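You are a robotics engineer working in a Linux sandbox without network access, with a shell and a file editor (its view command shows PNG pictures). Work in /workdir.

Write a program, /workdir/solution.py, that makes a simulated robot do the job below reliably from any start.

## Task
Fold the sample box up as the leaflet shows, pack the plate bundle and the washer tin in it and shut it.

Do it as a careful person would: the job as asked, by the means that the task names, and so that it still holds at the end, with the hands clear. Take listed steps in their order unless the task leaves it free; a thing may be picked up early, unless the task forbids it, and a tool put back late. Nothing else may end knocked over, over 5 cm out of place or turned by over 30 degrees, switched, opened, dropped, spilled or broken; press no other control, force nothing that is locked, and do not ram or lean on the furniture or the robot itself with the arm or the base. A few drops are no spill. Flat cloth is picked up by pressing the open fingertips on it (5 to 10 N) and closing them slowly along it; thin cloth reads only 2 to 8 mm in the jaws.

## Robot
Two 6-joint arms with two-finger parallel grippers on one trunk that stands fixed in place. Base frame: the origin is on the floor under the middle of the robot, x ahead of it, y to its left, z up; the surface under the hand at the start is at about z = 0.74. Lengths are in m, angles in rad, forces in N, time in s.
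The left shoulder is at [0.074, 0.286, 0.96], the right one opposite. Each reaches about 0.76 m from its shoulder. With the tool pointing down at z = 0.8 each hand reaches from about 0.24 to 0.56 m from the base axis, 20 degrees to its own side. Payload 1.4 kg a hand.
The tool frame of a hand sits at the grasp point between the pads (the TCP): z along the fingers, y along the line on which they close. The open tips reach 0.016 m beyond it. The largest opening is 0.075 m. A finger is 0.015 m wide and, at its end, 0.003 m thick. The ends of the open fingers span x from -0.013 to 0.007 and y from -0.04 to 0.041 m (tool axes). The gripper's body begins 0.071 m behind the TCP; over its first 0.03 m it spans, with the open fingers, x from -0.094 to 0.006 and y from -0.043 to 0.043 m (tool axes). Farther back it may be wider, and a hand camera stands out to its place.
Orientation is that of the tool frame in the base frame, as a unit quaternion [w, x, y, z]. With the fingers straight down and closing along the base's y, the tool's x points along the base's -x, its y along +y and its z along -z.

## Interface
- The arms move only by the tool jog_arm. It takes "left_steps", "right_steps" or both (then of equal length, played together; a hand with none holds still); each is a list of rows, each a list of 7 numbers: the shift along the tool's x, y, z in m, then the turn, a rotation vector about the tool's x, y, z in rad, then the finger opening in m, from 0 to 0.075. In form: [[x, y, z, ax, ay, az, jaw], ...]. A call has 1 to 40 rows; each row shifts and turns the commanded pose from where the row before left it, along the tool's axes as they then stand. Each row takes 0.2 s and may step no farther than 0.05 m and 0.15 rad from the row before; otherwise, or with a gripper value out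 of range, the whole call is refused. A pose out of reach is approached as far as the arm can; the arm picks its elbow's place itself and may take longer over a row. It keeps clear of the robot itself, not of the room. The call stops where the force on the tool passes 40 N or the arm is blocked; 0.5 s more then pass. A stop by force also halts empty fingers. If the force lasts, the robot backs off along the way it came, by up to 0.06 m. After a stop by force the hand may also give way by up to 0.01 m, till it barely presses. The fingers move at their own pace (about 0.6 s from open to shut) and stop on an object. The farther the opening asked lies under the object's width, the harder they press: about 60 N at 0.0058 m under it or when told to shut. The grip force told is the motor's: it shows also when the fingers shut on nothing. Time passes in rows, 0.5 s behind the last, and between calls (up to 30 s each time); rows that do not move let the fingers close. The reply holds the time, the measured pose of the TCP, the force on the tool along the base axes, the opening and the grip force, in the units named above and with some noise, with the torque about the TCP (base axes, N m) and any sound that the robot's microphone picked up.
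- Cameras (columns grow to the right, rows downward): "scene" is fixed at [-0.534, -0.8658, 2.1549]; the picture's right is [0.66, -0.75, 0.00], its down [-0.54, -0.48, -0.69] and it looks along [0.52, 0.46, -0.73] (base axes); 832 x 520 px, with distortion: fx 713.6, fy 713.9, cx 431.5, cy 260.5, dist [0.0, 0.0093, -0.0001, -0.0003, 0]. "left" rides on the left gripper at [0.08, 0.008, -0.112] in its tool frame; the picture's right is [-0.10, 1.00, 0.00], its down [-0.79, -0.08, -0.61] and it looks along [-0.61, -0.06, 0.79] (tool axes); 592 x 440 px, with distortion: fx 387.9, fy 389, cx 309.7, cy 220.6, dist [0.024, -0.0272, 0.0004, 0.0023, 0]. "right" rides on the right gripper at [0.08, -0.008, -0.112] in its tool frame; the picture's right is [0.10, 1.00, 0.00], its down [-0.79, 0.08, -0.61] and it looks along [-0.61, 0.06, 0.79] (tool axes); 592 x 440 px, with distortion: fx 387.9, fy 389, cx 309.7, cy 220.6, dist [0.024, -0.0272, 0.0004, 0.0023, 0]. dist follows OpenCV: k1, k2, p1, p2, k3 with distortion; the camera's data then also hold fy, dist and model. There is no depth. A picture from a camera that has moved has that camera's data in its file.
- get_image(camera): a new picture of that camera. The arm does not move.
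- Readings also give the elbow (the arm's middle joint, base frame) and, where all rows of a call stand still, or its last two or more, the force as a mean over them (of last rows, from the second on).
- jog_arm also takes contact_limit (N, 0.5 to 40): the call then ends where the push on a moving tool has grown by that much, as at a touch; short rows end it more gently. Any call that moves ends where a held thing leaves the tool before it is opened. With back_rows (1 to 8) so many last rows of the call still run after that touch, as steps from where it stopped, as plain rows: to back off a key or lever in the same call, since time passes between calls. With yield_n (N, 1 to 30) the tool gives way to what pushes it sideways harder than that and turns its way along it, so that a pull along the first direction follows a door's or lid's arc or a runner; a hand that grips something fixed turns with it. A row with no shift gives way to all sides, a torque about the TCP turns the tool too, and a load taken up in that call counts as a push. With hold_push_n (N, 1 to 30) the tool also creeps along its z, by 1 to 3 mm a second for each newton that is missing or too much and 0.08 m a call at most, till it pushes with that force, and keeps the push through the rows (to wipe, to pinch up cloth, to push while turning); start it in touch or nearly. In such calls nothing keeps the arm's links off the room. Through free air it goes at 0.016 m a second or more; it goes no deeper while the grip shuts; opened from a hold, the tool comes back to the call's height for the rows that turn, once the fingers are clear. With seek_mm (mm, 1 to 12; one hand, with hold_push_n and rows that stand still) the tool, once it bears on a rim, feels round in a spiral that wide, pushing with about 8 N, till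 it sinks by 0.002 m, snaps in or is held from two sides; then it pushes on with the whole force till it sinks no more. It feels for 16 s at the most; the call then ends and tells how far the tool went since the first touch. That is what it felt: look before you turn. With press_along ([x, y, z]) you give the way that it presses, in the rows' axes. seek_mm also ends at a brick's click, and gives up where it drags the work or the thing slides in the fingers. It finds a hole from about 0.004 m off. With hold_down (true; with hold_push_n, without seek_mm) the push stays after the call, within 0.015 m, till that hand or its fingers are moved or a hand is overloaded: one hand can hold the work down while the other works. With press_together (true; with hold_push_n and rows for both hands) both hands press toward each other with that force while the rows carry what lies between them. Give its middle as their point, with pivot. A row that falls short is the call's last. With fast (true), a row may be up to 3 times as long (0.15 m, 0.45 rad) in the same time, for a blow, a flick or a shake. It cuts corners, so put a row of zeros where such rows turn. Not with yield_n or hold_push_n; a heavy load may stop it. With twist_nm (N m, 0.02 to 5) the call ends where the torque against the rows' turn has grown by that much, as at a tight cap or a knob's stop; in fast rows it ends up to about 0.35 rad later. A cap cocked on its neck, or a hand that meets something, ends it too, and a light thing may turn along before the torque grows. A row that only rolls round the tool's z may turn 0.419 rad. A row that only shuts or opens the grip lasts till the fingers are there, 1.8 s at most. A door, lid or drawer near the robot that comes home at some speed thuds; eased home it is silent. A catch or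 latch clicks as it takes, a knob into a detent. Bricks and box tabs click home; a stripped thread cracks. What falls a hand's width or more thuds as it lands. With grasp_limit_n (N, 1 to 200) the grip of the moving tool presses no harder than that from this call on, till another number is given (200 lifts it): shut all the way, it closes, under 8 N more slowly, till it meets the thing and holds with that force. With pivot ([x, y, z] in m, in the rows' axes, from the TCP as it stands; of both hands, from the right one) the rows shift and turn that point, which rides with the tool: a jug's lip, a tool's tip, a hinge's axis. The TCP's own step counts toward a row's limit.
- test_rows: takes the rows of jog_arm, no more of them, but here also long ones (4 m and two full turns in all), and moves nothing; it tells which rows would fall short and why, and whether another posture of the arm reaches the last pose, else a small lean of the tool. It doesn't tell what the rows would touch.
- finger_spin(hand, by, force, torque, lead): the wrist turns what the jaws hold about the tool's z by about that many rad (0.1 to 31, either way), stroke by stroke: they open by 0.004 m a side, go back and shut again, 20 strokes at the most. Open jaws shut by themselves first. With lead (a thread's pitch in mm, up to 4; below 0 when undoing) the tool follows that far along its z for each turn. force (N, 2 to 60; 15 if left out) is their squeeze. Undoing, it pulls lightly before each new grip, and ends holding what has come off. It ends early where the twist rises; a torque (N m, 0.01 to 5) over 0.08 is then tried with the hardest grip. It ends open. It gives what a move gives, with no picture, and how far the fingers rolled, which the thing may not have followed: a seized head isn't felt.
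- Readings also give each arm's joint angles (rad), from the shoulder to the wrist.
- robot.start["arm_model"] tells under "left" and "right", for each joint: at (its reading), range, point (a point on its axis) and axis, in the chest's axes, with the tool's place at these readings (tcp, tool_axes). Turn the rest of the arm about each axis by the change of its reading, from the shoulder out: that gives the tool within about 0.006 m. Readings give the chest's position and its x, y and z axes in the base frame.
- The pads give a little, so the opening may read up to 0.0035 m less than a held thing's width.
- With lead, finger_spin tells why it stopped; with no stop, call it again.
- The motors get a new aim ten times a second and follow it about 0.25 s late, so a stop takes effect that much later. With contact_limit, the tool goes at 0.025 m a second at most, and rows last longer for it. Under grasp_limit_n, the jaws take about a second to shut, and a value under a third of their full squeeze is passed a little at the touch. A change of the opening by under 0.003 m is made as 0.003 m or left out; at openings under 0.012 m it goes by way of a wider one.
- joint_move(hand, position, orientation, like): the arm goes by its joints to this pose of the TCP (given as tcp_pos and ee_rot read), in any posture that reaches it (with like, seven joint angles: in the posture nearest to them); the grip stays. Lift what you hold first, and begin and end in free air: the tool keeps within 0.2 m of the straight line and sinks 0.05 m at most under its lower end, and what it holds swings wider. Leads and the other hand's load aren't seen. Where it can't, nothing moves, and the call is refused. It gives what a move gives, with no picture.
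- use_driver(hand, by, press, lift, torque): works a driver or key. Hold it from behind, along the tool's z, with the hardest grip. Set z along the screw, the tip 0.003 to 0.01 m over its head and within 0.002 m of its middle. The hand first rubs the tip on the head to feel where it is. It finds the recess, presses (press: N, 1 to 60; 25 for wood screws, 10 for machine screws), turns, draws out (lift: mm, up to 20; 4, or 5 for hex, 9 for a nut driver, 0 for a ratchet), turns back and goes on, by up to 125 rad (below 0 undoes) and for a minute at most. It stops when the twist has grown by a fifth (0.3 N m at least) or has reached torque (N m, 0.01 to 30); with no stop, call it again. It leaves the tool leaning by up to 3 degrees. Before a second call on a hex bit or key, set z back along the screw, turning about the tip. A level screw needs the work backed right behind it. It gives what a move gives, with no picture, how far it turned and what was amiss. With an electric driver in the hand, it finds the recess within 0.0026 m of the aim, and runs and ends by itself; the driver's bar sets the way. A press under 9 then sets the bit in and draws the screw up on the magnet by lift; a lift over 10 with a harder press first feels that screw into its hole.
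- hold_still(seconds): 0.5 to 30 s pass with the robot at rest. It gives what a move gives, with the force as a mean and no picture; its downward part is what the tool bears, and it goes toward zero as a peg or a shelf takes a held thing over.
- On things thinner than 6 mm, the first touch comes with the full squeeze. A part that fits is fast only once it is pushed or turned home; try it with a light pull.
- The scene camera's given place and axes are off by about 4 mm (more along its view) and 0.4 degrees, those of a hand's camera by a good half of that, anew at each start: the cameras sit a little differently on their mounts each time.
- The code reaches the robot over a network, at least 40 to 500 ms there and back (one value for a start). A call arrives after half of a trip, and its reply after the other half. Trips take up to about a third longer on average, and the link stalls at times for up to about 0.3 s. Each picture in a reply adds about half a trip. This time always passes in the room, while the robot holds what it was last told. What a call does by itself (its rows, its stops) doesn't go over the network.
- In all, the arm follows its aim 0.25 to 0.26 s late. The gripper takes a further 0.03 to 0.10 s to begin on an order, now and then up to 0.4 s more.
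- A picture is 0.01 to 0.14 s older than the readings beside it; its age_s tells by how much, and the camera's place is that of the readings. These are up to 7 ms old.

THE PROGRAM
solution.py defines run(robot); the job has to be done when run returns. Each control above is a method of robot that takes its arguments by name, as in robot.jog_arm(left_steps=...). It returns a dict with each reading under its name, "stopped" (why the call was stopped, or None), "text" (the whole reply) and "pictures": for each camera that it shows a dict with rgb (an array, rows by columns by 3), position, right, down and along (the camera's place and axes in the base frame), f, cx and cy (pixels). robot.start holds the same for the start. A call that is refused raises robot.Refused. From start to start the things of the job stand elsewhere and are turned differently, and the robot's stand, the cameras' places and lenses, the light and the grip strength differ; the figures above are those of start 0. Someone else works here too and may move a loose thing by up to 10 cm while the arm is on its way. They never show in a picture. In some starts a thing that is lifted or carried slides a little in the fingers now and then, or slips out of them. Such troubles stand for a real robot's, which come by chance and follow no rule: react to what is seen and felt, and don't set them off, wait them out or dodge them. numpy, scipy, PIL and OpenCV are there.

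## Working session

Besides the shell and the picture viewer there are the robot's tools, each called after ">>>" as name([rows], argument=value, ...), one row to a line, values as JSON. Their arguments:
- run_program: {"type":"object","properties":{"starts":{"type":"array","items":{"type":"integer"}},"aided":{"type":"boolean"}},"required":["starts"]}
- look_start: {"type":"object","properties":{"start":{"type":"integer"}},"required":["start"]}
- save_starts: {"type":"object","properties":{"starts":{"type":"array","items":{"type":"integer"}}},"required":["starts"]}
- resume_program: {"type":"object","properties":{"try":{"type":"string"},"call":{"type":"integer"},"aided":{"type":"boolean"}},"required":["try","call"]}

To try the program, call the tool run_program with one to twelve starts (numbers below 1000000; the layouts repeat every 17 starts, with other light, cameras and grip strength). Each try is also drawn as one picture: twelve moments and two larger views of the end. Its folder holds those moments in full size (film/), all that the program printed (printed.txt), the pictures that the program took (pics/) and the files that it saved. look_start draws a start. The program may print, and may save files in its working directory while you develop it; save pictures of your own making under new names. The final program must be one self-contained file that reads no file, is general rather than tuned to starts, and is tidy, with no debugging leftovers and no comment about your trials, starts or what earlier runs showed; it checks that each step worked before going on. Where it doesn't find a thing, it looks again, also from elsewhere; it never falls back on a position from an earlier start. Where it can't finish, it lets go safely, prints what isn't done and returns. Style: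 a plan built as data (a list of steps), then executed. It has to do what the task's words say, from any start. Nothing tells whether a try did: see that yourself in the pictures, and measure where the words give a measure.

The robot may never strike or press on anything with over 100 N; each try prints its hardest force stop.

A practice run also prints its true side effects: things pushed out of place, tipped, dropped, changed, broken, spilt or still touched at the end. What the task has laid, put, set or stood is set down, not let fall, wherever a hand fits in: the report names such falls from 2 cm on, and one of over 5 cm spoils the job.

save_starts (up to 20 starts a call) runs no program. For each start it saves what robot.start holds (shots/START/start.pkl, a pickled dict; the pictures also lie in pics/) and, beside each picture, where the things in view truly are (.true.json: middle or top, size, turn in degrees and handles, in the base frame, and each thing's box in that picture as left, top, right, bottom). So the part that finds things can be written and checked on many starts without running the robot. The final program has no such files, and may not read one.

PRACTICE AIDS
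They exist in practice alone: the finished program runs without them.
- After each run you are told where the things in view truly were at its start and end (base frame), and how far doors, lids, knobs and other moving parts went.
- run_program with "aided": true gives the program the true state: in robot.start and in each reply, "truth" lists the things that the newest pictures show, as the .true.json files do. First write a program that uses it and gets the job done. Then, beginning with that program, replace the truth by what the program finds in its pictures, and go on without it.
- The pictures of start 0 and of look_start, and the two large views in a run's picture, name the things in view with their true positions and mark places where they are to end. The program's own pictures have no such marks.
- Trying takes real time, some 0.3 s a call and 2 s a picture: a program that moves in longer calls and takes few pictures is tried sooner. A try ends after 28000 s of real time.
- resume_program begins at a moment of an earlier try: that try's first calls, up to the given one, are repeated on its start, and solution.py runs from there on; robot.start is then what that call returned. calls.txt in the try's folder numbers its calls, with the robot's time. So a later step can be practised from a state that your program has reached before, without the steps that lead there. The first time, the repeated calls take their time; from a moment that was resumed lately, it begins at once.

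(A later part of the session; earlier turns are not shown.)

```bash
cd /workdir; ls; wc -l src/*; cat src/09_strokes.py
```

```text
__pycache__
dev
geo.py
kin_probe.py
pics
runs
shots
show.py
solution.py
src
src_v1
start0
v
   149 src/01_kin.py
    52 src/02_body.py
   115 src/03_card.py
   123 src/04_belief.py
   308 src/05_sight.py
   159 src/06_rig.py
   242 src/07_plan.py
   220 src/08_eyes.py
   292 src/09_strokes.py
   418 src/10_job.py
  2078 total


# ---------------------------------------------------------------- strokes
# A crease holds about 0.2 N m and springs back to six tenths of how far it was bent, so each is overfolded and held.
# No finger gets under a flat panel, so each is first cracked: held down while the rest of the blank is tipped up.

LEANS = np.arange(-0.7, 0.75, 0.1)
SLOW = 0.0035
HEEL = np.array([-0.094, 0, -0.071])
WALL = 0.0096


def on_panel(shape, name, along, out, depth=0.0):
    """A point of a panel, given from its crease's middle: along +x or +y, outward, and toward the inner face."""
    panel = PANELS[name]
    return apply(panel_poses(shape)[name], panel.hinge + along * np.abs(crease_axis(name)) + out * panel.out + depth * Z)


def panel_ways(shape, name):
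    """The way toward a panel's far edge, and the way it moves when folded on."""
    R = panel_poses(shape)[name][:3, :3]
    return R @ PANELS[name].out, R @ Z


def stances(closing, leans=LEANS, swivels=(0,), cants=(0,)):
    """Tool orientations that close along a level way: leaning in the fingers' plane, swivelled about the
    upright and canted sideways, each either way round, with how far they are from upright."""
    way, lean, swivel, cant = grid((1, -1), leans, swivels, cants).T[..., None]
    found = rot(swivel * Z) @ frame(-Z + 0 * way, np.cross(Z, closing) * way) @ rot(lean * Y) @ rot(cant * X)
    return found, (0.5 * lean ** 2 + 2 * cant ** 2 + 8 * swivel ** 2 * (np.ptp(swivels) < 1))[:, 0]


def edge_stances(out):
    found, costs = stances(out, swivels=(-0.1, 0, 0.1))
    return found, costs + 30 * np.maximum(0, found[:, 2, 0] - 0.35)


def any_stances():
    return stances(X, swivels=np.arange(0, 3.1, 0.26))


def above(key, height):
    return key._replace(point=key.point + height * Z, force=NONE, step=0.02, then=0)


def landing(key, height=0.07):
    """Keys that set the fingers down gently at a key."""
    return [above(key, height), above(key, 0.01), key._replace(force=NONE, step=SLOW, then=0), key]


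def holding(point, panel, shape, force=22, jaw=0.05):
    """Presses a panel on the table with the open fingers, while the box takes this shape."""
    keys = landing(Key(np.r_[point[:2], CARD], jaw, -force * Z))
    return Stroke(keys[:-1] + [keys[-1]._replace(shape=shape)], *any_stances(), (panel,), [keys[2], keys[0]])


def pinching(shape, wall, along, force, then=None):
    """Pinches a wall, sets it upright and presses the box down by it."""
    upright, thick, wide = {**shape, wall: 90}, *((WALL, 0.04) if wall == 'front wall' else (CARD, 0.06))
    key = Key(on_panel(upright, wall, along, width(wall) - 0.022, (thick - CARD) / 2), wide)
    shut = key._replace(jaw=thick - 0.002, shape=upright)
    keys = [above(key, 0.065), key, key._replace(jaw=0.03), key._replace(jaw=0.018), shut, shut, shut._replace(force=-force * Z, shape=then or upright)]
    return Stroke(keys, *stances(PANELS[wall].out), FRONT if wall == 'front wall' else (wall,), [shut, key._replace(jaw=0.04), above(key._replace(jaw=0.04), 0.065)])


def prying(shape, name, edge, along, end):
    """Cracks a crease of the flat blank: tips the blank up by a finger pressed against the opposite edge."""
    axis, out, length = crease_axis(edge), PANELS[edge].out, width(edge)

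    def bent(angle):
        return {**shape, name: angle, edge: 0, 'held': name}

    def key(angle, reach, force, step, then=0):
        point = on_panel(bent(angle), edge, along, reach, -CARD / 2)
        return Key(point, 0.045, force, out, (0.6 * np.radians(angle) - 0.15) * axis, bent(angle), step, then)

    def lifting(share, lift, step, then=0):
        outward, onward = panel_ways(bent(share * end), edge)
        return key(share * end, length, -6 * outward + lift * onward, step, then)

    keys = landing(key(0, length + 0.009, -3 * Z, 0.02, FEEL)) + [key(0, length, -2 * Z - 6 * out, 0.005)]
    keys += [lifting(0.08, 0.5, 0.003), lifting(0.35, 2, 0.007), lifting(0.7, 2, 0.007), lifting(1, 2, 0.007, 7),
             lifting(0.7, 0.6, 0.012), lifting(0.4, 0, 0.012), key(0.35 * end, length + 0.015, NONE, 0.012)]
    return (Stroke(keys + [above(keys[-1], 0.05)], *edge_stances(out), (edge, 'base')),
            holding(on_panel(bent(0), name, along, 0.021), name, bent(end), jaw=0.03))


def hoisting(shape, name, handle, along, spot, end):
    """Cracks a crease: tips the box up by a side that stands."""
    def bent(angle):
        return {**shape, name: angle, 'held': name}

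    def grip(angle, depth=0.024):
        return on_panel(bent(angle), handle, along, width(handle) - depth)

    def key(share, jaw, pull=0.0, depth=0.024, step=0.008, then=0):
        angle = share * end
        way = (grip(angle + 1) - grip(angle)) / np.radians(1)
        turn = panel_poses(bent(angle))[handle][:3, :3] @ rot(-np.pi / 2 * crease_axis(handle))
        return Key(grip(angle, depth), jaw, pull * (0.25 * way / (way @ way) + 0.4 * Z), NONE, rotvec(turn), bent(angle), step, then)

    keys = [key(0, 0.04, depth=-0.04, step=0.02), key(0, 0.04, step=0.02), key(0, 0.001), key(0, 0.001),
            key(0.35, 0.001, 1), key(0.7, 0.001, 1), key(1, 0.001, 0.7, then=7), key(0.65, 0.001, 0.3), key(0.3, 0.001),
            key(0.3, 0.04), key(0.3, 0.04), key(0.3, 0.04, depth=-0.04, step=0.02)]
    found, costs = stances(PANELS[handle].out)
    return (Stroke(keys, found, costs + max(38 - end, 0) / 2 + max(42 - end, 0) / 8, (handle,)),
            holding(on_panel(bent(0), name, *spot), name, bent(end), 20, 0.03))


def sweep_keys(bent, name, along, angles, lever, lean, jaws, finger):
    """A finger goes under a cracked panel's edge and leads it through these angles."""
    axis, out, keys = crease_axis(name), PANELS[name].out, []
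    for angle in angles:
        outward, onward = panel_ways(bent(angle), name)
        rise = np.arctan2(outward[2], outward @ out) % (2 * np.pi)
        tilt = np.interp(rise, [1.6, 2.2], [lean, 0])
        way = -outward if rise + tilt > np.pi / 2 else rot(-tilt * axis) @ -Z
        point = on_panel(bent(angle), name, along, width(name), -CARD / 2) + np.interp(rise, [0.4, 1, 1.6], [0.008, 0.015, 0.013]) * way
        push = np.interp(rise, [0.55, 1.1], [max(0.2 / lever, 3.6), 0])
        key = Key(np.maximum(point, [-1, -1, 0]), np.interp(angle, *jaws), (0.125 + 0.12 * angle / 135) / lever * onward - push * outward,
                  finger * out, -tilt * axis, bent(angle), 0.007)
        if not keys and angle < 40:
            keys = landing(key._replace(point=point * [1, 1, 0] + 0.012 * out, force=-2 * Z, step=0.02, then=FEEL))
            key = key._replace(point=point * [1, 1, 0], force=-Z - push * out, step=0.005)
        elif not keys:
            beside = key._replace(point=point + 0.012 * out)
            keys = [above(beside, 0.06), above(beside, 0)]
        keys.append(key)
    return keys


def sweeping(shape, name, along, end, press, seconds):
    """Folds a cracked panel over, presses on it and lets it come back."""
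    start = max(shape[name], 5)
    keys = sweep_keys(lambda angle: {**shape, name: angle}, name, along, np.r_[start, np.linspace(start + 10, end, 11)],
                      width(name), 0.2, ([70, 125], [0.045, 0.02]), 1)
    last = keys[-1]._replace(then=seconds)
    back = [key._replace(force=NONE) for key in keys[-1:-4:-1]]
    keys += [last._replace(force=-press * (Z + 0.25 * PANELS[name].out)) if press else last] + back + [above(back[-1], 0.06)]
    return Stroke(keys, *edge_stances(PANELS[name].out), (name, PANELS[name].parent))


def tucking(shape, ear, span, end=150):
    """Turns an ear of a standing side inward with the narrow edge of the shut fingers, low down; over this span of
    its angles the hand turns with it."""
    side = PANELS[ear].parent
    upward, along = np.sign(crease_axis(ear) @ PANELS[side].out), -0.017 * PANELS[side].out[0]

    def key(angle, force=0.0, depth=-0.0055, then=0):
        bent = {**shape, ear: angle}
        point = np.minimum(on_panel(bent, ear, along, 0.043, depth), [1, 1, 0.016])
        turn = np.radians(np.clip(angle, *span) - 90) * upward * Z
        return Key(point, 0.0, force * panel_ways(bent, ear)[1] * [1, 1, 0], NONE, turn, bent, 0.01, then)

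    start = min(shape[ear], 90)
    first, last = key(start, depth=-0.028), key(0.58 * end, depth=-0.014)
    keys = [above(first, 0.06), first] + [key(angle, 3 if angle < 45 else 1.2) for angle in np.linspace(start + 10, end, 9)[:-1]]
    keys += [key(end, 1.2, then=2), last, above(last, 0.06)]
    found, costs = stances(X, np.arange(-2, 3) * 0.15, np.arange(-2, 3) * 0.2, (-0.15, 0, 0.15, 0.3, -0.3))
    fingers = (rot(first.tilt) @ found)[:, :, 2]
    leading = [fingers @ PANELS[side].out * -1, fingers @ PANELS[ear].out * -1]
    costs = costs + sum(3 * np.maximum(0, 0.003 * span[0] - lead) for lead in leading) + 1 - np.ptp(span) / 102
    ahead = found[:, :, 0] @ PANELS[ear].out < 0
    return Stroke(keys, found[ahead], costs[ahead], (ear, side))


ROLL_PAUSE = -7


def rolling(shape, way):
    """Lifts the front wall by the inner wall's edge and rolls that over and down, till both lie between the fingers.
    A wall that has been rolled before and has sprung back is caught between the fingers from above."""
    def bent(angle):
        bend = max(angle - 90, 0) / 2
        return {**shape, 'front wall': angle - 2 * bend, 'wall top': bend, 'inner wall': bend}

    def key(point, jaw, force, state):
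        return Key(np.r_[0.042 * way, point], jaw, np.array(force, float), Y, NONE, state, 0.007)

    def over(state, force, away=0.0):
        return key(on_panel(state, 'inner wall', 0, 0.037, -CARD / 2 - away)[1:], 0.055, force, state)

    def astride(angle, push, away=0.0):
        state = {**shape, 'front wall': angle}
        return key(on_panel(state, 'front wall', 0, 0.044, -CARD / 2)[1:] + [0.045 - away, 0], 0.045, push * (Y - Z), state)

    start = sum(shape[name] for name in FRONT)
    if start < 70:
        keys = sweep_keys(bent, 'inner wall', 0.042 * way, np.r_[max(start, 6), np.linspace(start + 10, 90, 6)], 0.117, 0.45, ([25, 80], [0, 0.055]), -1)
    elif start < 120:
        keys = [above(over(shape, NONE, 0.015), 0.06), over(shape, NONE, 0.015), over(shape, (0, 1.5, -1))]
    else:
        first = astride(shape['front wall'], 1, 0.012)
        keys = [above(first, 0.08), first] + [astride(angle, 3.5) for angle in np.linspace(shape['front wall'], 90, 4)]
    keys += [over(bent(angle), force) for angle, force in ((120, (0, 3, -1.7)), (140, (0, 2.4, -3)), (160, (0, 1.5, -4.2))) if start < min(angle - 20, 120)]
    keys += [key(point, jaw, force, bent(angle)) for angle, point, jaw, force in (
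        (180, (-0.039, min(0.058, keys[-1].point[2])), 0.055, (0, 0, -5.5)), (200, (-0.041, 0.042), 0.05, (0, -1, -6)),
        (230, (-0.044, 0.025), 0.044, (0, -2, -6)), (240, (-0.052, 0.018), 0.036, (0, -1, -3)), (245, (-0.061, 0.014), 0.03, NONE))]
    free = key((-0.063, 0.02), 0.03, NONE, bent(270))
    found, costs = stances(Y, (-0.35, 0.35), (-0.08, 0, 0.08))
    used = (found[:, 2, 0] > 0) & (found[:, 0, 0] * way > 0)
    return Stroke(keys + [free, above(free, 0.07)], found[used], costs[used], FRONT + ('near front ear', 'far front ear'))


def latching(shape):
    """Presses the inner wall's two tabs home."""
    keys = []
    for x in (0.035, -0.035):
        key = Key(np.array([x, -0.0775, 0.059]), 0.0, -25 * Z, shape=shape)
        keys += [above(key, 0.035), key._replace(force=-3 * Z, step=0.005), key._replace(then=0.5), key._replace(force=NONE), above(key, 0.035)]
    return Stroke(keys, *stances(Y), FRONT)


def tilting(shape, side, along, angles):
    """Turns the tray over its back edge by a side, through these angles. Once the lid lies on the table, that folds the back wall."""
    def key(angle, jaw, down=0.0, depth=0.028, step=0.008, then=0):
        bent = {**shape, 'held': 'base', 'tilt': angle, 'back wall': max(shape['back wall'], min(angle, 90))}
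        turn = np.radians(max(angles) / 2 - angle) * X
        return Key(on_panel(bent, side, along, width(side) - depth), jaw, -down * Z, NONE, turn, bent, step, then)

    first, last = angles[0], angles[-1]
    keys = [key(first, 0.04, depth=-0.04, step=0.02), key(first, 0.04, step=0.02), key(first, 0.001), key(first, 0.001)]
    keys += [key(angle, 0.001, np.interp(angle, [0, 90], [1, 5]), then=6 * (angle > 90)) for angle in angles[1:]]
    keys += [key(last, 0.001), key(last, 0.04), key(last, 0.04), key(last, 0.04, depth=-0.04, step=0.02)]
    return Stroke(keys, *stances(PANELS[side].out), (side,))


def lid_at(shape, angle):
    """The shape with the lid turned this far from the table: the back wall goes first."""
    lid = max(shape['lid'], angle - 90)
    return {**shape, 'back wall': angle - lid, 'lid': lid}


def lid_key(shape, angle, push=None):
    """The shut fingers lead the lid near its front edge."""
    bent = lid_at(shape, angle)
    outward, onward = panel_ways(bent, 'lid')
    tilt = np.interp(angle, [90, 130], [0.3, 0])
    way = -outward if np.radians(angle) + tilt > np.pi / 2 else rot(-tilt * X) @ -Z
    point = on_panel(bent, 'lid', 0.025, width('lid') + CARD / 2, -CARD / 2) + np.interp(angle, [120, 150], [0.022, 0.035]) * way
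    push = np.interp(angle, [80, 100, 150], [0.8, 1.6, 1.2]) if push is None else push
    return Key(point + 0.003 * Y * (angle < 150), 0.0, push * onward - np.interp(angle, [30, 70], [1.5, 0]) * outward, NONE, -tilt * X, bent, 0.012)


def shutting(shape):
    """One hand leads the lid down while the other pushes the flap in behind the front wall."""
    def flap_key(angle, flap, push, away=0.0):
        bent = {**lid_at(shape, angle), 'flap': flap}
        return Key(on_panel(bent, 'flap', -0.02, 0.031, -0.0035 - away), 0.0, push * panel_ways(bent, 'flap')[1], NONE, NONE, bent, 0.008)

    loose = max(shape['flap'], 58)
    steps = [(135, loose, 0, 0.045), (150, loose, 0, 0.025), (150, loose, 0, 0.003), (152, 85, 2), (154, 106, 4), (159, 106, 4), (164, 106, 4), (167, 106, 4)]
    start = min(shape['back wall'] + shape['lid'], 122)
    lid = [lid_key(shape, angle) for angle in np.linspace(start, 124, 2 + int((124 - start) / 11))]
    behind = lid[0]._replace(point=lid[0].point + 0.02 * Y)
    lid, flap = [above(behind, 0.08), above(behind, 0)] + lid, [flap_key(*step) for step in steps]
    flap = [flap[0]._replace(shape=key.shape, step=0.02) for key in lid] + flap
    lid += [lid_key(shape, step[0]) for step in steps] + [lid_key(shape, *step) for step in ((169, 2), (175, 2.5), (180, 3), (180, 5), (180, 0))]
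    lid.append(above(lid[-1], 0.06))
    away = [flap[-1]._replace(point=flap[-1].point + shift, force=NONE) for shift in ([0, -0.02, 0.012], [0, -0.04, 0.03])]
    flap += [away[min(i, 1)]._replace(shape={**key.shape, 'flap': 90}) for i, key in enumerate(lid[len(flap):])]
    slopes, swings, rolls = grid((0.7, 0.8, 0.9), np.arange(-2, 3) * 0.25, np.arange(12) * np.pi / 6).T[..., None]
    pokes = frame(np.sin(slopes) * (rot(swings * Z) @ Y) - np.cos(slopes) * Z, Z) @ rot(rolls * Z)
    return (Stroke([key._replace(shape=other.shape) for key, other in zip(lid, flap)], *stances(Y, swivels=(-0.2, 0, 0.2)), ('lid', 'flap')),
            Stroke(flap, pokes, ((slopes - 0.8) ** 2 + 0.5 * swings ** 2)[:, 0], ('base',)))


def dragging(move, spot, force=9):
    """Slides the flat blank by the fingers' friction; move is its new pose in its own frame."""
    start, turn = np.r_[spot, CARD], rotvec(move[:3, :3])
    way = unit(apply(move, start) - start)
    end = Key(apply(move, start) + 0.003 * way, 0.05, -force * Z, NONE, turn, None, 0.008)
    keys, pull = landing(Key(start, 0.05, -force * Z)), force * (0.55 * way - Z)
    return Stroke(keys + [keys[-1]._replace(force=pull), end._replace(force=pull), end, above(end, 0.004), above(end, 0.07)], *any_stances(), ('base', 'lid'))


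def towing(shape, move, wall):
    """Slides the box by a wall that stands."""
    grip = pinching(shape, wall, 0, 0)
    moved = [key._replace(point=apply(move, key.point), tilt=rotvec(move[:3, :3]), step=0.008) for key in grip.leave]
    return Stroke(grip.keys + moved, grip.stances, grip.costs, tuple(PANELS))


def carrying(name, start, goal, turn, height):
    """Picks an item up at one place (x, y, yaw) and sets it down, turned by so much, at another."""
    item = ITEMS[name]
    pick = Key(np.r_[start[:2], 0.003], 0.075, NONE, NONE, -turn * Z, None, 0.006)
    put = Key(np.r_[goal[:2], height + 0.0035], 0.0, item.weight * Z, NONE, NONE, None, 0.004)
    loose = put._replace(jaw=item.across + 0.012, force=NONE)
    keys = [above(pick, 0.08), above(pick, 0.02), pick, above(pick, 0.08)._replace(jaw=0.0, force=put.force, step=0.012),
            above(put, 0.11)._replace(force=put.force), above(put, 0.012)._replace(force=put.force, step=0.012), put, loose, above(loose, 0.1)]
    return Stroke(keys, *stances(rot(goal[2] * Z) @ Y), (name,))
```

```bash
cd /workdir; cat src/10_job.py
```

```text
# ---------------------------------------------------------------- the work

EASY = 12
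ROOM_INSIDE = np.array([[-0.07, -0.062], [0.07, 0.076]])


def wrapped(angle, period=2 * np.pi):
    return (angle + period / 2) % period - period / 2


class Job:
    """Does the steps of a plan, and checks each in the pictures."""

    def __init__(self, robot):
        self.belief, self.room = Belief(robot.start), Room()
        self.rig = Rig(robot, self.belief)
        self.planner = Planner(self.rig, self.room)
        self.eyes = Eyes(self.rig, self.planner)
        self.station = self.zone = self.doubts = self.way_back = None
        self.packed, self.attempt = set(), 0

    # ---- strokes

    def pairs(self, roles, strokes):
        """Options for Planner.best_of: the hand at the box's 'front' or 'lid' end does each (stroke, the other hand's)."""
        front = 'left' if self.belief.sense > 0 else 'right'
        hands = [front if role == 'front' else OTHER[front] for role in roles]
        return [dict(zip((hand, OTHER[hand]), pair)) for hand in hands for pair in strokes]

    def follow(self, stances, ways):
        """Leads the hands through {hand: keys} in step, staying where the first hand's keys say so."""
        (first, keys), rise = next(iter(ways.items())), 0.0
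        stops = [number for number, key in enumerate(keys[:-1], 1) if key.then] + [len(keys)]
        for start, stop in zip([0] + stops, stops):
            self.rig.move({h: [shifted(self.planner.aim(stances[h], key), rise * Z) for key in way[start:stop]] for h, way in ways.items()})
            if keys[stop - 1].then == FEEL:
                rise = np.clip(self.rig.miss(first)[2], -0.004, 0.004)
            elif keys[stop - 1].then:
                self.rig.wait(keys[stop - 1].then)

    def take_places(self, strokes, stances):
        aims = {h: self.planner.aim(stances[h], stroke.keys[0]) for h, stroke in strokes.items()}
        self.planner.travel({**aims, **{h: PARK[h] for h in SIDE if h not in aims}})

    def prepare(self, options, may_slide=True):
        """Brings the hands to the start of the best option, after sliding the box to where one is easy if none is."""
        cost, strokes, stances = self.planner.best_of(options, self.belief.box())
        place = self.better_place(options, cost) if cost > EASY and may_slide else None
        if place is not None:
            self.slide(place)
            cost, strokes, stances = self.planner.best_of(options, self.belief.box())
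        if strokes is None:
            raise Failure('the hands find no room for it')
        self.take_places(strokes, stances)
        for hand in strokes:
            self.eyes.glance(hand)
        return strokes, stances

    def perform(self, strokes, stances):
        """One hand may hold the box first and let go last."""
        holds = {h: stroke for h, stroke in strokes.items() if stroke.leave}
        for hand, hold in holds.items():
            self.follow(stances, {hand: hold.keys})
        self.follow(stances, {h: stroke.keys for h, stroke in strokes.items() if h not in holds})
        for hand, hold in holds.items():
            self.follow(stances, {hand: hold.leave})

    def fold(self, options, expected):
        """Does the best of the options, after which some creases should have about these angles."""
        chosen = self.prepare(options)
        self.doubts = list(expected)
        self.perform(*chosen)
        self.belief.assume(expected, 0.15)

    # ---- where the box lies

    def outlines(self, places):
        """The box's outline at these places, as balls."""
        points = apply(self.belief.box(places), box_outline(self.belief.shape)[EDGE_CUT][::2])
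        return np.concatenate([points, 0 * points[..., :1]], -1)

    def crowding(self, places):
        """The cost of sliding the box to each of these places, for what it would come near on the way and there."""
        now = self.belief.x[:3]
        gaps = self.room.gap(self.outlines(now + np.linspace(0, 1, 6)[:, None, None] * (places - now)))
        return strain(gaps[1:].min(0) - min(0.005, gaps[0, 0] - 0.004), 0.004) + strain(gaps[-1], 0.03)

    def survey(self):
        """Finds everything, and chooses the station: the place where both hands get at all sides of the box."""
        self.eyes.survey()
        now, sense = self.belief.x[:3], self.belief.sense
        ideal = np.array([np.clip(self.room.edge + 0.125, 0.405, 0.43), 0.09 * sense, now[2] - wrapped(now[2], np.pi)])
        changes = grid(np.arange(-0.09, 0.031, 0.005), np.arange(-0.05, 0.051, 0.01), np.arange(-2, 3) * 0.08)
        cost = changes ** 2 @ [2500, 1500, 60] + self.crowding(ideal + changes)
        cost += 1.5 * ramp(self.room.item_gap(self.outlines(ideal + changes)), 0.05, 0.04)
        self.station = (ideal + changes)[cost.argmin()]
        way = [self.room.from_blank(self.belief.box(place)) for place in np.linspace(now, self.station, 9)]
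        self.zone = np.minimum(np.min(way, 0) - 0.012, way[-1] - 0.038)

    def better_place(self, options, cost):
        """A place near the station where one of the options is easier than this; None if there is none."""
        changes = grid((0, 0.015, -0.015, 0.03, -0.03), (0, 0.04, -0.04), (0, 0.2, -0.2))
        places = self.station + changes[np.argsort(changes ** 2 @ [2500, 400, 25], kind='stable')]
        loose = self.room.item_gap(self.outlines(places), self.packed)
        best = min(cost, IMPOSSIBLE) - 4, None
        for place in places[(self.crowding(places) < IMPOSSIBLE) & (loose > 0.01)][:20]:
            best = min(best, (self.planner.best_of(options, self.belief.box(place))[0], place), key=lambda b: b[0])
            if best[0] < EASY / 2:
                break
        return best[1]

    def distance_to(self, place):
        """How far the box's ends are from where they would be at a place."""
        ends = np.array([[0, -0.1, 0], [0, 0.22, 0]])
        return np.linalg.norm(apply(self.belief.box(place), ends) - apply(self.belief.box(), ends), axis=1).max()

    def slide(self, place):
        """Slides the box to a place, a piece at a time."""
        for _ in range(6):
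            far, shape = self.distance_to(place), self.belief.shape
            if far < 0.008:
                return
            goal = self.belief.x[:3] + (place - self.belief.x[:3]) / np.ceil(far / 0.085)
            move = inv(self.belief.box()) @ self.belief.box(goal)
            if shape['inner wall'] > 80:
                options = self.pairs(('front', 'lid'), [(towing(shape, move, 'front wall'),)])
            else:
                options = self.pairs(('front',), [(dragging(move, (x, -0.05)), dragging(move, (x, y))) for y in (0.22, 0.17) for x in (0, -0.055, 0.055)])
            chosen = self.prepare(options, may_slide=False)
            self.doubts = []
            self.perform(*chosen)
            self.belief.place(goal, 0.006, 0.025)
            self.take_stock()

    def bring_to_station(self):
        self.slide(self.station)

    # ---- folding

    def holds(self, spots, shape, force=22):
        return [holding(spot, list(PANELS)[panel_at(np.array(spot))], shape, force) for spot in spots]

    def pry(self, name, edge):
        strokes = [prying(self.belief.shape, name, edge, along, 44 + 4 * self.attempt) for along in (0, -0.03)]
        self.fold(self.pairs(('front', 'lid'), strokes), {name: 14})

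    def hoist(self, name, grips, end):
        strokes = [hoisting(self.belief.shape, name, *grip, angle) for angle in np.arange(end + 3 * self.attempt, 33, -4) for grip in grips]
        self.fold(self.pairs(('front', 'lid'), strokes), {name: 16})

    def sweep(self, name, role, along, end, press, spots):
        strokes = []
        for spot in spots:
            shape = {**self.belief.shape, **({'lid': 0} if spot[1] > PANELS['lid'].hinge[1] else {})}
            strokes += [(sweeping(shape, name, along, end + 3 * self.attempt, press, 8), *self.holds([spot], {**shape, name: end}))]
        self.fold(self.pairs((role,), strokes), {name: 0.58 * end, **{ear: shape[ear] for ear in carried_by([name])[1:]}})

    def tuck(self, ear, holders):
        shape, options = self.belief.shape, []
        for span in ((13, 115), (35, 115), (13, 85), (60, 115), (13, 62), (90, 115)):
            for role, spots in holders.items():
                options += self.pairs((role,), [(tucking(shape, ear, span), hold) for hold in self.holds(spots, shape, 12)])
        self.fold(options, {PANELS[ear].parent: shape[PANELS[ear].parent] - 4, ear: 85})

    def roll(self):
        """Rolls the front wall over the ears, while the other hand sets first one side upright and then the other."""
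        shape = self.belief.shape
        strokes, stances = self.prepare(self.pairs(('front',), [(rolling(shape, way), pinching(shape, 'far side', 0.045, 10)) for way in (1, -1)]))
        (hand, stroke), (other, hold) = strokes.items()
        self.doubts, pause = ['wall top', 'far side', 'near side'], stroke.keys[ROLL_PAUSE - 1]
        self.follow(stances, {other: hold.keys})
        self.follow(stances, {hand: stroke.keys[:ROLL_PAUSE]})
        if self.rig.miss(hand) @ unit(self.rig.aim[hand].force) > 0.008:
            raise Failure('the wall has slipped off the finger')
        self.belief.assume({name: pause.shape[name] for name in FRONT})
        rest = Stroke(stroke.keys[ROLL_PAUSE - 1:], stances[hand][None], np.zeros(1), tuple(PANELS))
        holds = [pinching(self.belief.shape, 'near side', along, 12) for along in (0.045, 0.06)]
        _, second, second_stances = self.planner.best_of([{hand: rest, other: hold} for hold in holds], self.belief.box())
        if second:
            self.follow(stances, {other: hold.leave})
            hold, stances = second[other], second_stances
            self.planner.travel({other: self.planner.aim(stances[other], hold.keys[0])})
            self.follow(stances, {other: hold.keys})
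        self.follow(stances, {hand: stroke.keys[ROLL_PAUSE:-2]})
        self.squeeze_wall(hand, self.planner.aim(stances[hand], stroke.keys[-2]))
        self.follow(stances, {hand: stroke.keys[-2:]})
        self.follow(stances, {other: hold.leave})
        if self.rig.clicks:
            self.doubts = []
            self.belief.fix(dict.fromkeys(TRAY, 90))

    def squeeze_wall(self, hand, astride):
        """Squeezes the inner wall in. The fingers then hold it lightly, while the heel of the hand presses its tabs home."""
        rig = self.rig
        if rig.grip(hand, 0.0, 8, grasp_limit_n=200) < WALL + 0.004:
            rig.grip(hand, 0.0, 6, grasp_limit_n=9)
            press = shifted(astride, (TABLE + 0.056 - apply(astride.pose, HEEL)[2]) * Z)._replace(jaw=0.0, force=-25 * Z, at=HEEL, step=0.005)
            rig.move({hand: [press] * 3})
        rig.grip(hand, 0.02, 5, grasp_limit_n=200)

    def latch(self):
        self.fold(self.pairs(('front',), [(latching(self.belief.shape),)]), {name: 90 for name in FRONT})

    def tilt(self, angles, lies_on):
        shape = self.belief.shape
        start = shape['back wall'] * (self.belief.lies_on == 'back wall')
        angles = [start] + [angle for angle in angles if angle > start + 5 or angle == angles[-1]]
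        strokes = [(tilting(shape, side, along, angles),) for along in (0, 0.02, -0.02) for side in ('near side', 'far side')]
        self.fold(self.pairs(('lid', 'front'), strokes), {'back wall': max(shape['back wall'], 0.5 * max(angles))})
        self.belief.lies_on = lies_on

    def shut(self):
        self.fold(self.pairs(('lid',), [shutting(self.belief.shape)]), {'back wall': 89, 'lid': 92})
        self.belief.assume({'flap': 87, 'near wing': 92, 'far wing': 92}, 0.03)

    # ---- the things to pack

    def beside_box(self, place):
        """A place on the table in the box's frame."""
        T = inv(self.belief.box()) @ on_table(place)
        return np.array([T[0, 3], T[1, 3], np.arctan2(T[1, 0], T[0, 0])])

    def gripping(self, hand, name):
        return abs(self.rig.opening(hand) - ITEMS[name].across + 0.001) < 0.006

    def pick_up(self, name, goals, height):
        """Takes an item in such a way that it can be set down at one of the goals; gives the stances and the keys left."""
        self.eyes.find_item(name)
        start, round_one = self.beside_box(self.room.items[name]), len(ITEMS[name].turns) == 1
        strokes = [(carrying(name, start, goal, turn, height),) for goal in goals
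                   for turn in sorted((0, 0.8, -0.8, 1.6, -1.6) if round_one else wrapped(goal[2] - start[2] + np.array([0, np.pi])), key=abs)]
        _, strokes, stances = self.planner.best_of(self.pairs(('lid', 'front'), strokes), self.belief.box())
        if strokes is None:
            raise Failure('no hand gets at the ' + name)
        self.take_places(strokes, stances)
        (hand, stroke), = strokes.items()
        seen = self.eyes.spot(name, [self.eyes.sight(hand)], self.room.items[name])
        change = self.beside_box(self.room.items[name]) - start
        turn = 0.0 if round_one else wrapped(change[2], np.pi)
        if not seen or np.linalg.norm(change[:2]) > 0.025 or abs(turn) > 0.3:
            raise Failure('the %s is not where it was' % name)
        keys = [key._replace(point=key.point + change * [1, 1, 0], tilt=key.tilt + turn * Z) for key in stroke.keys[:4]]
        self.follow(stances, {hand: keys[:3]})
        self.rig.grip(hand, 0.0, 8, grasp_limit_n=60)
        if not self.gripping(hand, name):
            raise Failure('the fingers missed the ' + name)
        self.rig.carrying, self.way_back = hand, (name, [self.planner.aim(stances[hand], key) for key in keys])
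        del self.room.items[name]
        self.follow(stances, {hand: keys[3:]})
        return stances, stroke.keys[4:]

    def carry(self, name, goals, height):
        stances, keys = self.pick_up(name, goals, height)
        hand = self.rig.carrying
        self.planner.travel({hand: self.planner.aim(stances[hand], keys[0])})
        if height:
            self.eyes.glance(hand)
        if not self.gripping(hand, name):
            raise Failure('the %s has slipped out' % name)
        self.follow(stances, {hand: keys[:3]})
        self.rig.carrying = None
        self.rig.grip(hand, keys[3].jaw, 5, grasp_limit_n=200)
        self.follow(stances, {hand: keys[3:]})
        self.room.items[name] = np.r_[apply(self.belief.box(), keys[3].point)[:2], 0]
        self.eyes.find_item(name)

    def in_the_way(self, name):
        if name not in self.room.items:
            return 1
        return -self.room.lookup(self.zone, *self.room.item_outline(name)[:, :2].T).min()

    def clear_away(self, name):
        """Moves an item to the nearest free spot out of the blank's way."""
        room, (x, y) = self.room, Room.POINTS[:, :2].T
        if name not in room.items:
            return self.eyes.find_item(name)
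        size = np.hypot(ITEMS[name].length, ITEMS[name].across) / 2
        reach = np.min([np.linalg.norm((Room.POINTS - shoulder(hand))[:, :2], axis=1) for hand in SIDE], 0)
        free = (room.lookup(self.zone, x, y) > size + 0.012) & (x > room.edge + size + 0.02) & (np.abs(reach - 0.38) < 0.14)
        balls = np.c_[Room.POINTS, np.full(len(x), size)][:, None]
        free &= (room.gap(balls) > 0.025) & (room.item_gap(balls, (name,)) > 0.03)
        spots = Room.POINTS[free, :2]
        spots = spots[np.argsort(np.linalg.norm(spots - room.items[name][:2], axis=1))][:200:40]
        self.carry(name, [self.beside_box(np.r_[spot, room.items[name][2]]) for spot in spots], 0.0)

    def pack(self, name):
        self.doubts = []
        self.carry(name, [np.array(ITEMS[name].berth)], CARD)
        self.take_stock()
        points = apply(inv(self.belief.box()), self.room.item_outline(name))[:, :2]
        if (points > ROOM_INSIDE[0]).all() and (points < ROOM_INSIDE[1]).all():
            self.packed.add(name)

    # ---- carrying a plan out

    def take_stock(self):
        """Looks at the box if it was touched since the last look."""
        if self.doubts is not None and self.station is not None:
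            self.eyes.look(self.doubts)
        self.doubts = None

    def put_back(self):
        """Sets a carried item down where it was taken."""
        hand, (name, aims) = self.rig.carrying, self.way_back
        if self.gripping(hand, name):
            with suppress(Failure):
                self.planner.travel({hand: aims[3]})
                self.rig.move({hand: [aims[2]._replace(jaw=0.0, force=aims[3].force)]})
            with suppress(Failure):
                down = apply(self.rig.aim[hand].pose, END)[2] - TABLE
                self.rig.move({hand: [shifted(self.rig.aim[hand]._replace(force=NONE, step=0.005), -down * Z)]})
        self.rig.carrying = None

    def withdraw(self):
        """Lets go, and draws the fingers back along their length."""
        rig = self.rig
        rig.settle()
        if rig.carrying:
            self.put_back()
        for hand in SIDE:
            with suppress(Failure):
                if rig.reading[hand + '_finger_force'] > 3:
                    rig.grip(hand, min(rig.opening(hand) + 0.025, 0.075), grasp_limit_n=200)
                for _ in range(4):
                    aim = rig.aim[hand]
                    if apply(aim.pose, END)[2] < TABLE + 0.08 or self.planner.work_gap(self.planner.resting(hand), self.belief.box()) < 0.025:
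                        rig.move({hand: [shifted(aim._replace(step=0.012), 0.03 * unit(0.5 * Z - aim.pose[:3, 2]))]})
        self.doubts = self.doubts or []

    def achieve(self, step, plan):
        """Tries a step till the pictures show it done; the longer that takes, the more of its slack is granted."""
        for attempt in range(step.tries + 1):
            try:
                self.take_stock()
                if step.shortfall(self) <= step.slack * ramp(attempt, 1, 3):
                    return True
                if attempt < step.tries:
                    for need in plan:
                        if need.title in step.needs and need.shortfall(self) > need.slack:
                            self.achieve(need, plan)
                    self.attempt = self.planner.whim = min(attempt, 2)
                    step.action(self, *step.arguments)
            except Failure as failure:
                print('%s: %s' % (step.title, failure))
                self.withdraw()
        return False


# ---------------------------------------------------------------- the plan

Step = namedtuple('Step', 'title action arguments shortfall slack needs tries', defaults=(0, (), 5))
Step.__doc__ = """What a Job is to do; by how much it is not yet done, and how much of that will do if need be;
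and the earlier steps that have to hold still."""


def short_of(degrees, *creases):
    return lambda job: degrees - sum(job.belief.shape[name] for name in creases)


def on_its_back(job):
    return 40 - job.belief.shape['back wall'] * (job.belief.lies_on == 'back wall')


def make_plan():
    plan = [Step('find the blank', Job.survey, (), lambda job: job.station is None, tries=2)]
    plan += [Step('move the %s aside' % name, Job.clear_away, (name,), lambda job, name=name: job.in_the_way(name), 0.02) for name in ITEMS]
    plan += [Step('slide the blank into reach', Job.bring_to_station, (), lambda job: job.distance_to(job.station) - 0.01, 0.02)]

    on_base = ((0.02, 0.06), (-0.02, 0.06), (0, 0.11))
    across = [('far side', handle, (holder, 0.021)) for handle, holder in ((-0.03, 0.03), (-0.03, 0), (0.03, -0.03))]
    plan += [Step('crack the far side', Job.pry, ('far side', 'near side'), short_of(9, 'far side'), 3),
             Step('stand the far side up', Job.sweep, ('far side', 'front', -0.03, 140, 20, on_base), short_of(72, 'far side'), 8, ('crack the far side',)),
             Step('crack the near side', Job.hoist, ('near side', across, 46), short_of(9, 'near side'), 3, ('stand the far side up',)),
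             Step('stand the near side up', Job.sweep, ('near side', 'front', -0.03, 140, 12, on_base), short_of(72, 'near side'), 8, ('crack the near side',))]

    for end, holders in (('back', {'front': ((0, 0.26),), 'lid': ((0, -0.11),)}), ('front', {'front': ((0, 0.11),)})):
        for side in ('far', 'near'):
            ear = '%s %s ear' % (side, end)
            plan += [Step('turn the %s in' % ear, Job.tuck, (ear, holders), short_of(68, ear), 10, ('stand the %s side up' % side,))]

    by_a_side = [(side, 0.045, (0, 0.032)) for side in ('near side', 'far side')]
    plan += [Step('crack the front wall', Job.hoist, ('front wall', by_a_side, 42), short_of(8, *FRONT), 3),
             Step('roll the front wall over', Job.roll, (), short_of(250, *FRONT), 0,
                  ('turn the far front ear in', 'turn the near front ear in', 'crack the front wall')),
             Step('press its tabs home', Job.latch, (), lambda job: 2 - job.rig.clicks, 0, ('roll the front wall over',))]

    by_the_sides = [(side, 0.035, (0, 0.021)) for side in ('near side', 'far side')]
    for wing, side in (('far wing', 'near side'), ('near wing', 'far side')):
        plan += [Step('crack the ' + wing, Job.hoist, (wing, [(side, 0.035, (y, 0.021)) for y in (-0.02, 0.01)], 46), short_of(8, wing), 3)]
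    plan += [Step('crack the flap', Job.hoist, ('flap', by_the_sides, 38), short_of(8, 'flap'), 3),
             Step('fold the back wall', Job.tilt, ((20, 40, 60, 80, 95, 70, 50), 'back wall'), on_its_back, 6)]

    for wing, s in (('far wing', 1), ('near wing', -1)):
        spots = [(s * x, y) for x, y in ((0.02, 0.17), (0.04, 0.16), (0.06, 0.16), (0, 0.12))]
        plan += [Step('fold the ' + wing, Job.sweep, (wing, 'lid', 0.01 + 0.01 * s, 158, 0, spots), short_of(91, wing), 3, ('crack the ' + wing, 'fold the back wall'))]
    plan += [Step('fold the flap', Job.sweep, ('flap', 'lid', -0.035, 102, 0, ((0, 0.16), (0, 0.12))), short_of(52, 'flap'), 10, ('crack the flap', 'fold the back wall')),
             Step('set the tray down', Job.tilt, ((0,), 'base'), lambda job: job.belief.lies_on != 'base')]

    plan += [Step('pack the ' + name, Job.pack, (name,), lambda job, name=name: name not in job.packed, tries=6) for name in ITEMS]
    return plan + [Step('shut the lid', Job.shut, (), short_of(176, 'back wall', 'lid'), 2)]


def execute(job, plan):
    """Does the steps in turn; gives those that are not done."""
    for number, step in enumerate(plan):
        if not job.achieve(step, plan):
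            return plan[number:]
    return []


def run(robot):
    job = Job(robot)
    left_undone = execute(job, make_plan())
    with suppress(Failure):
        job.planner.travel(PARK)
    print('Not done: ' + '; '.join(step.title for step in left_undone) if left_undone else 'The box is folded, packed and shut.')
```

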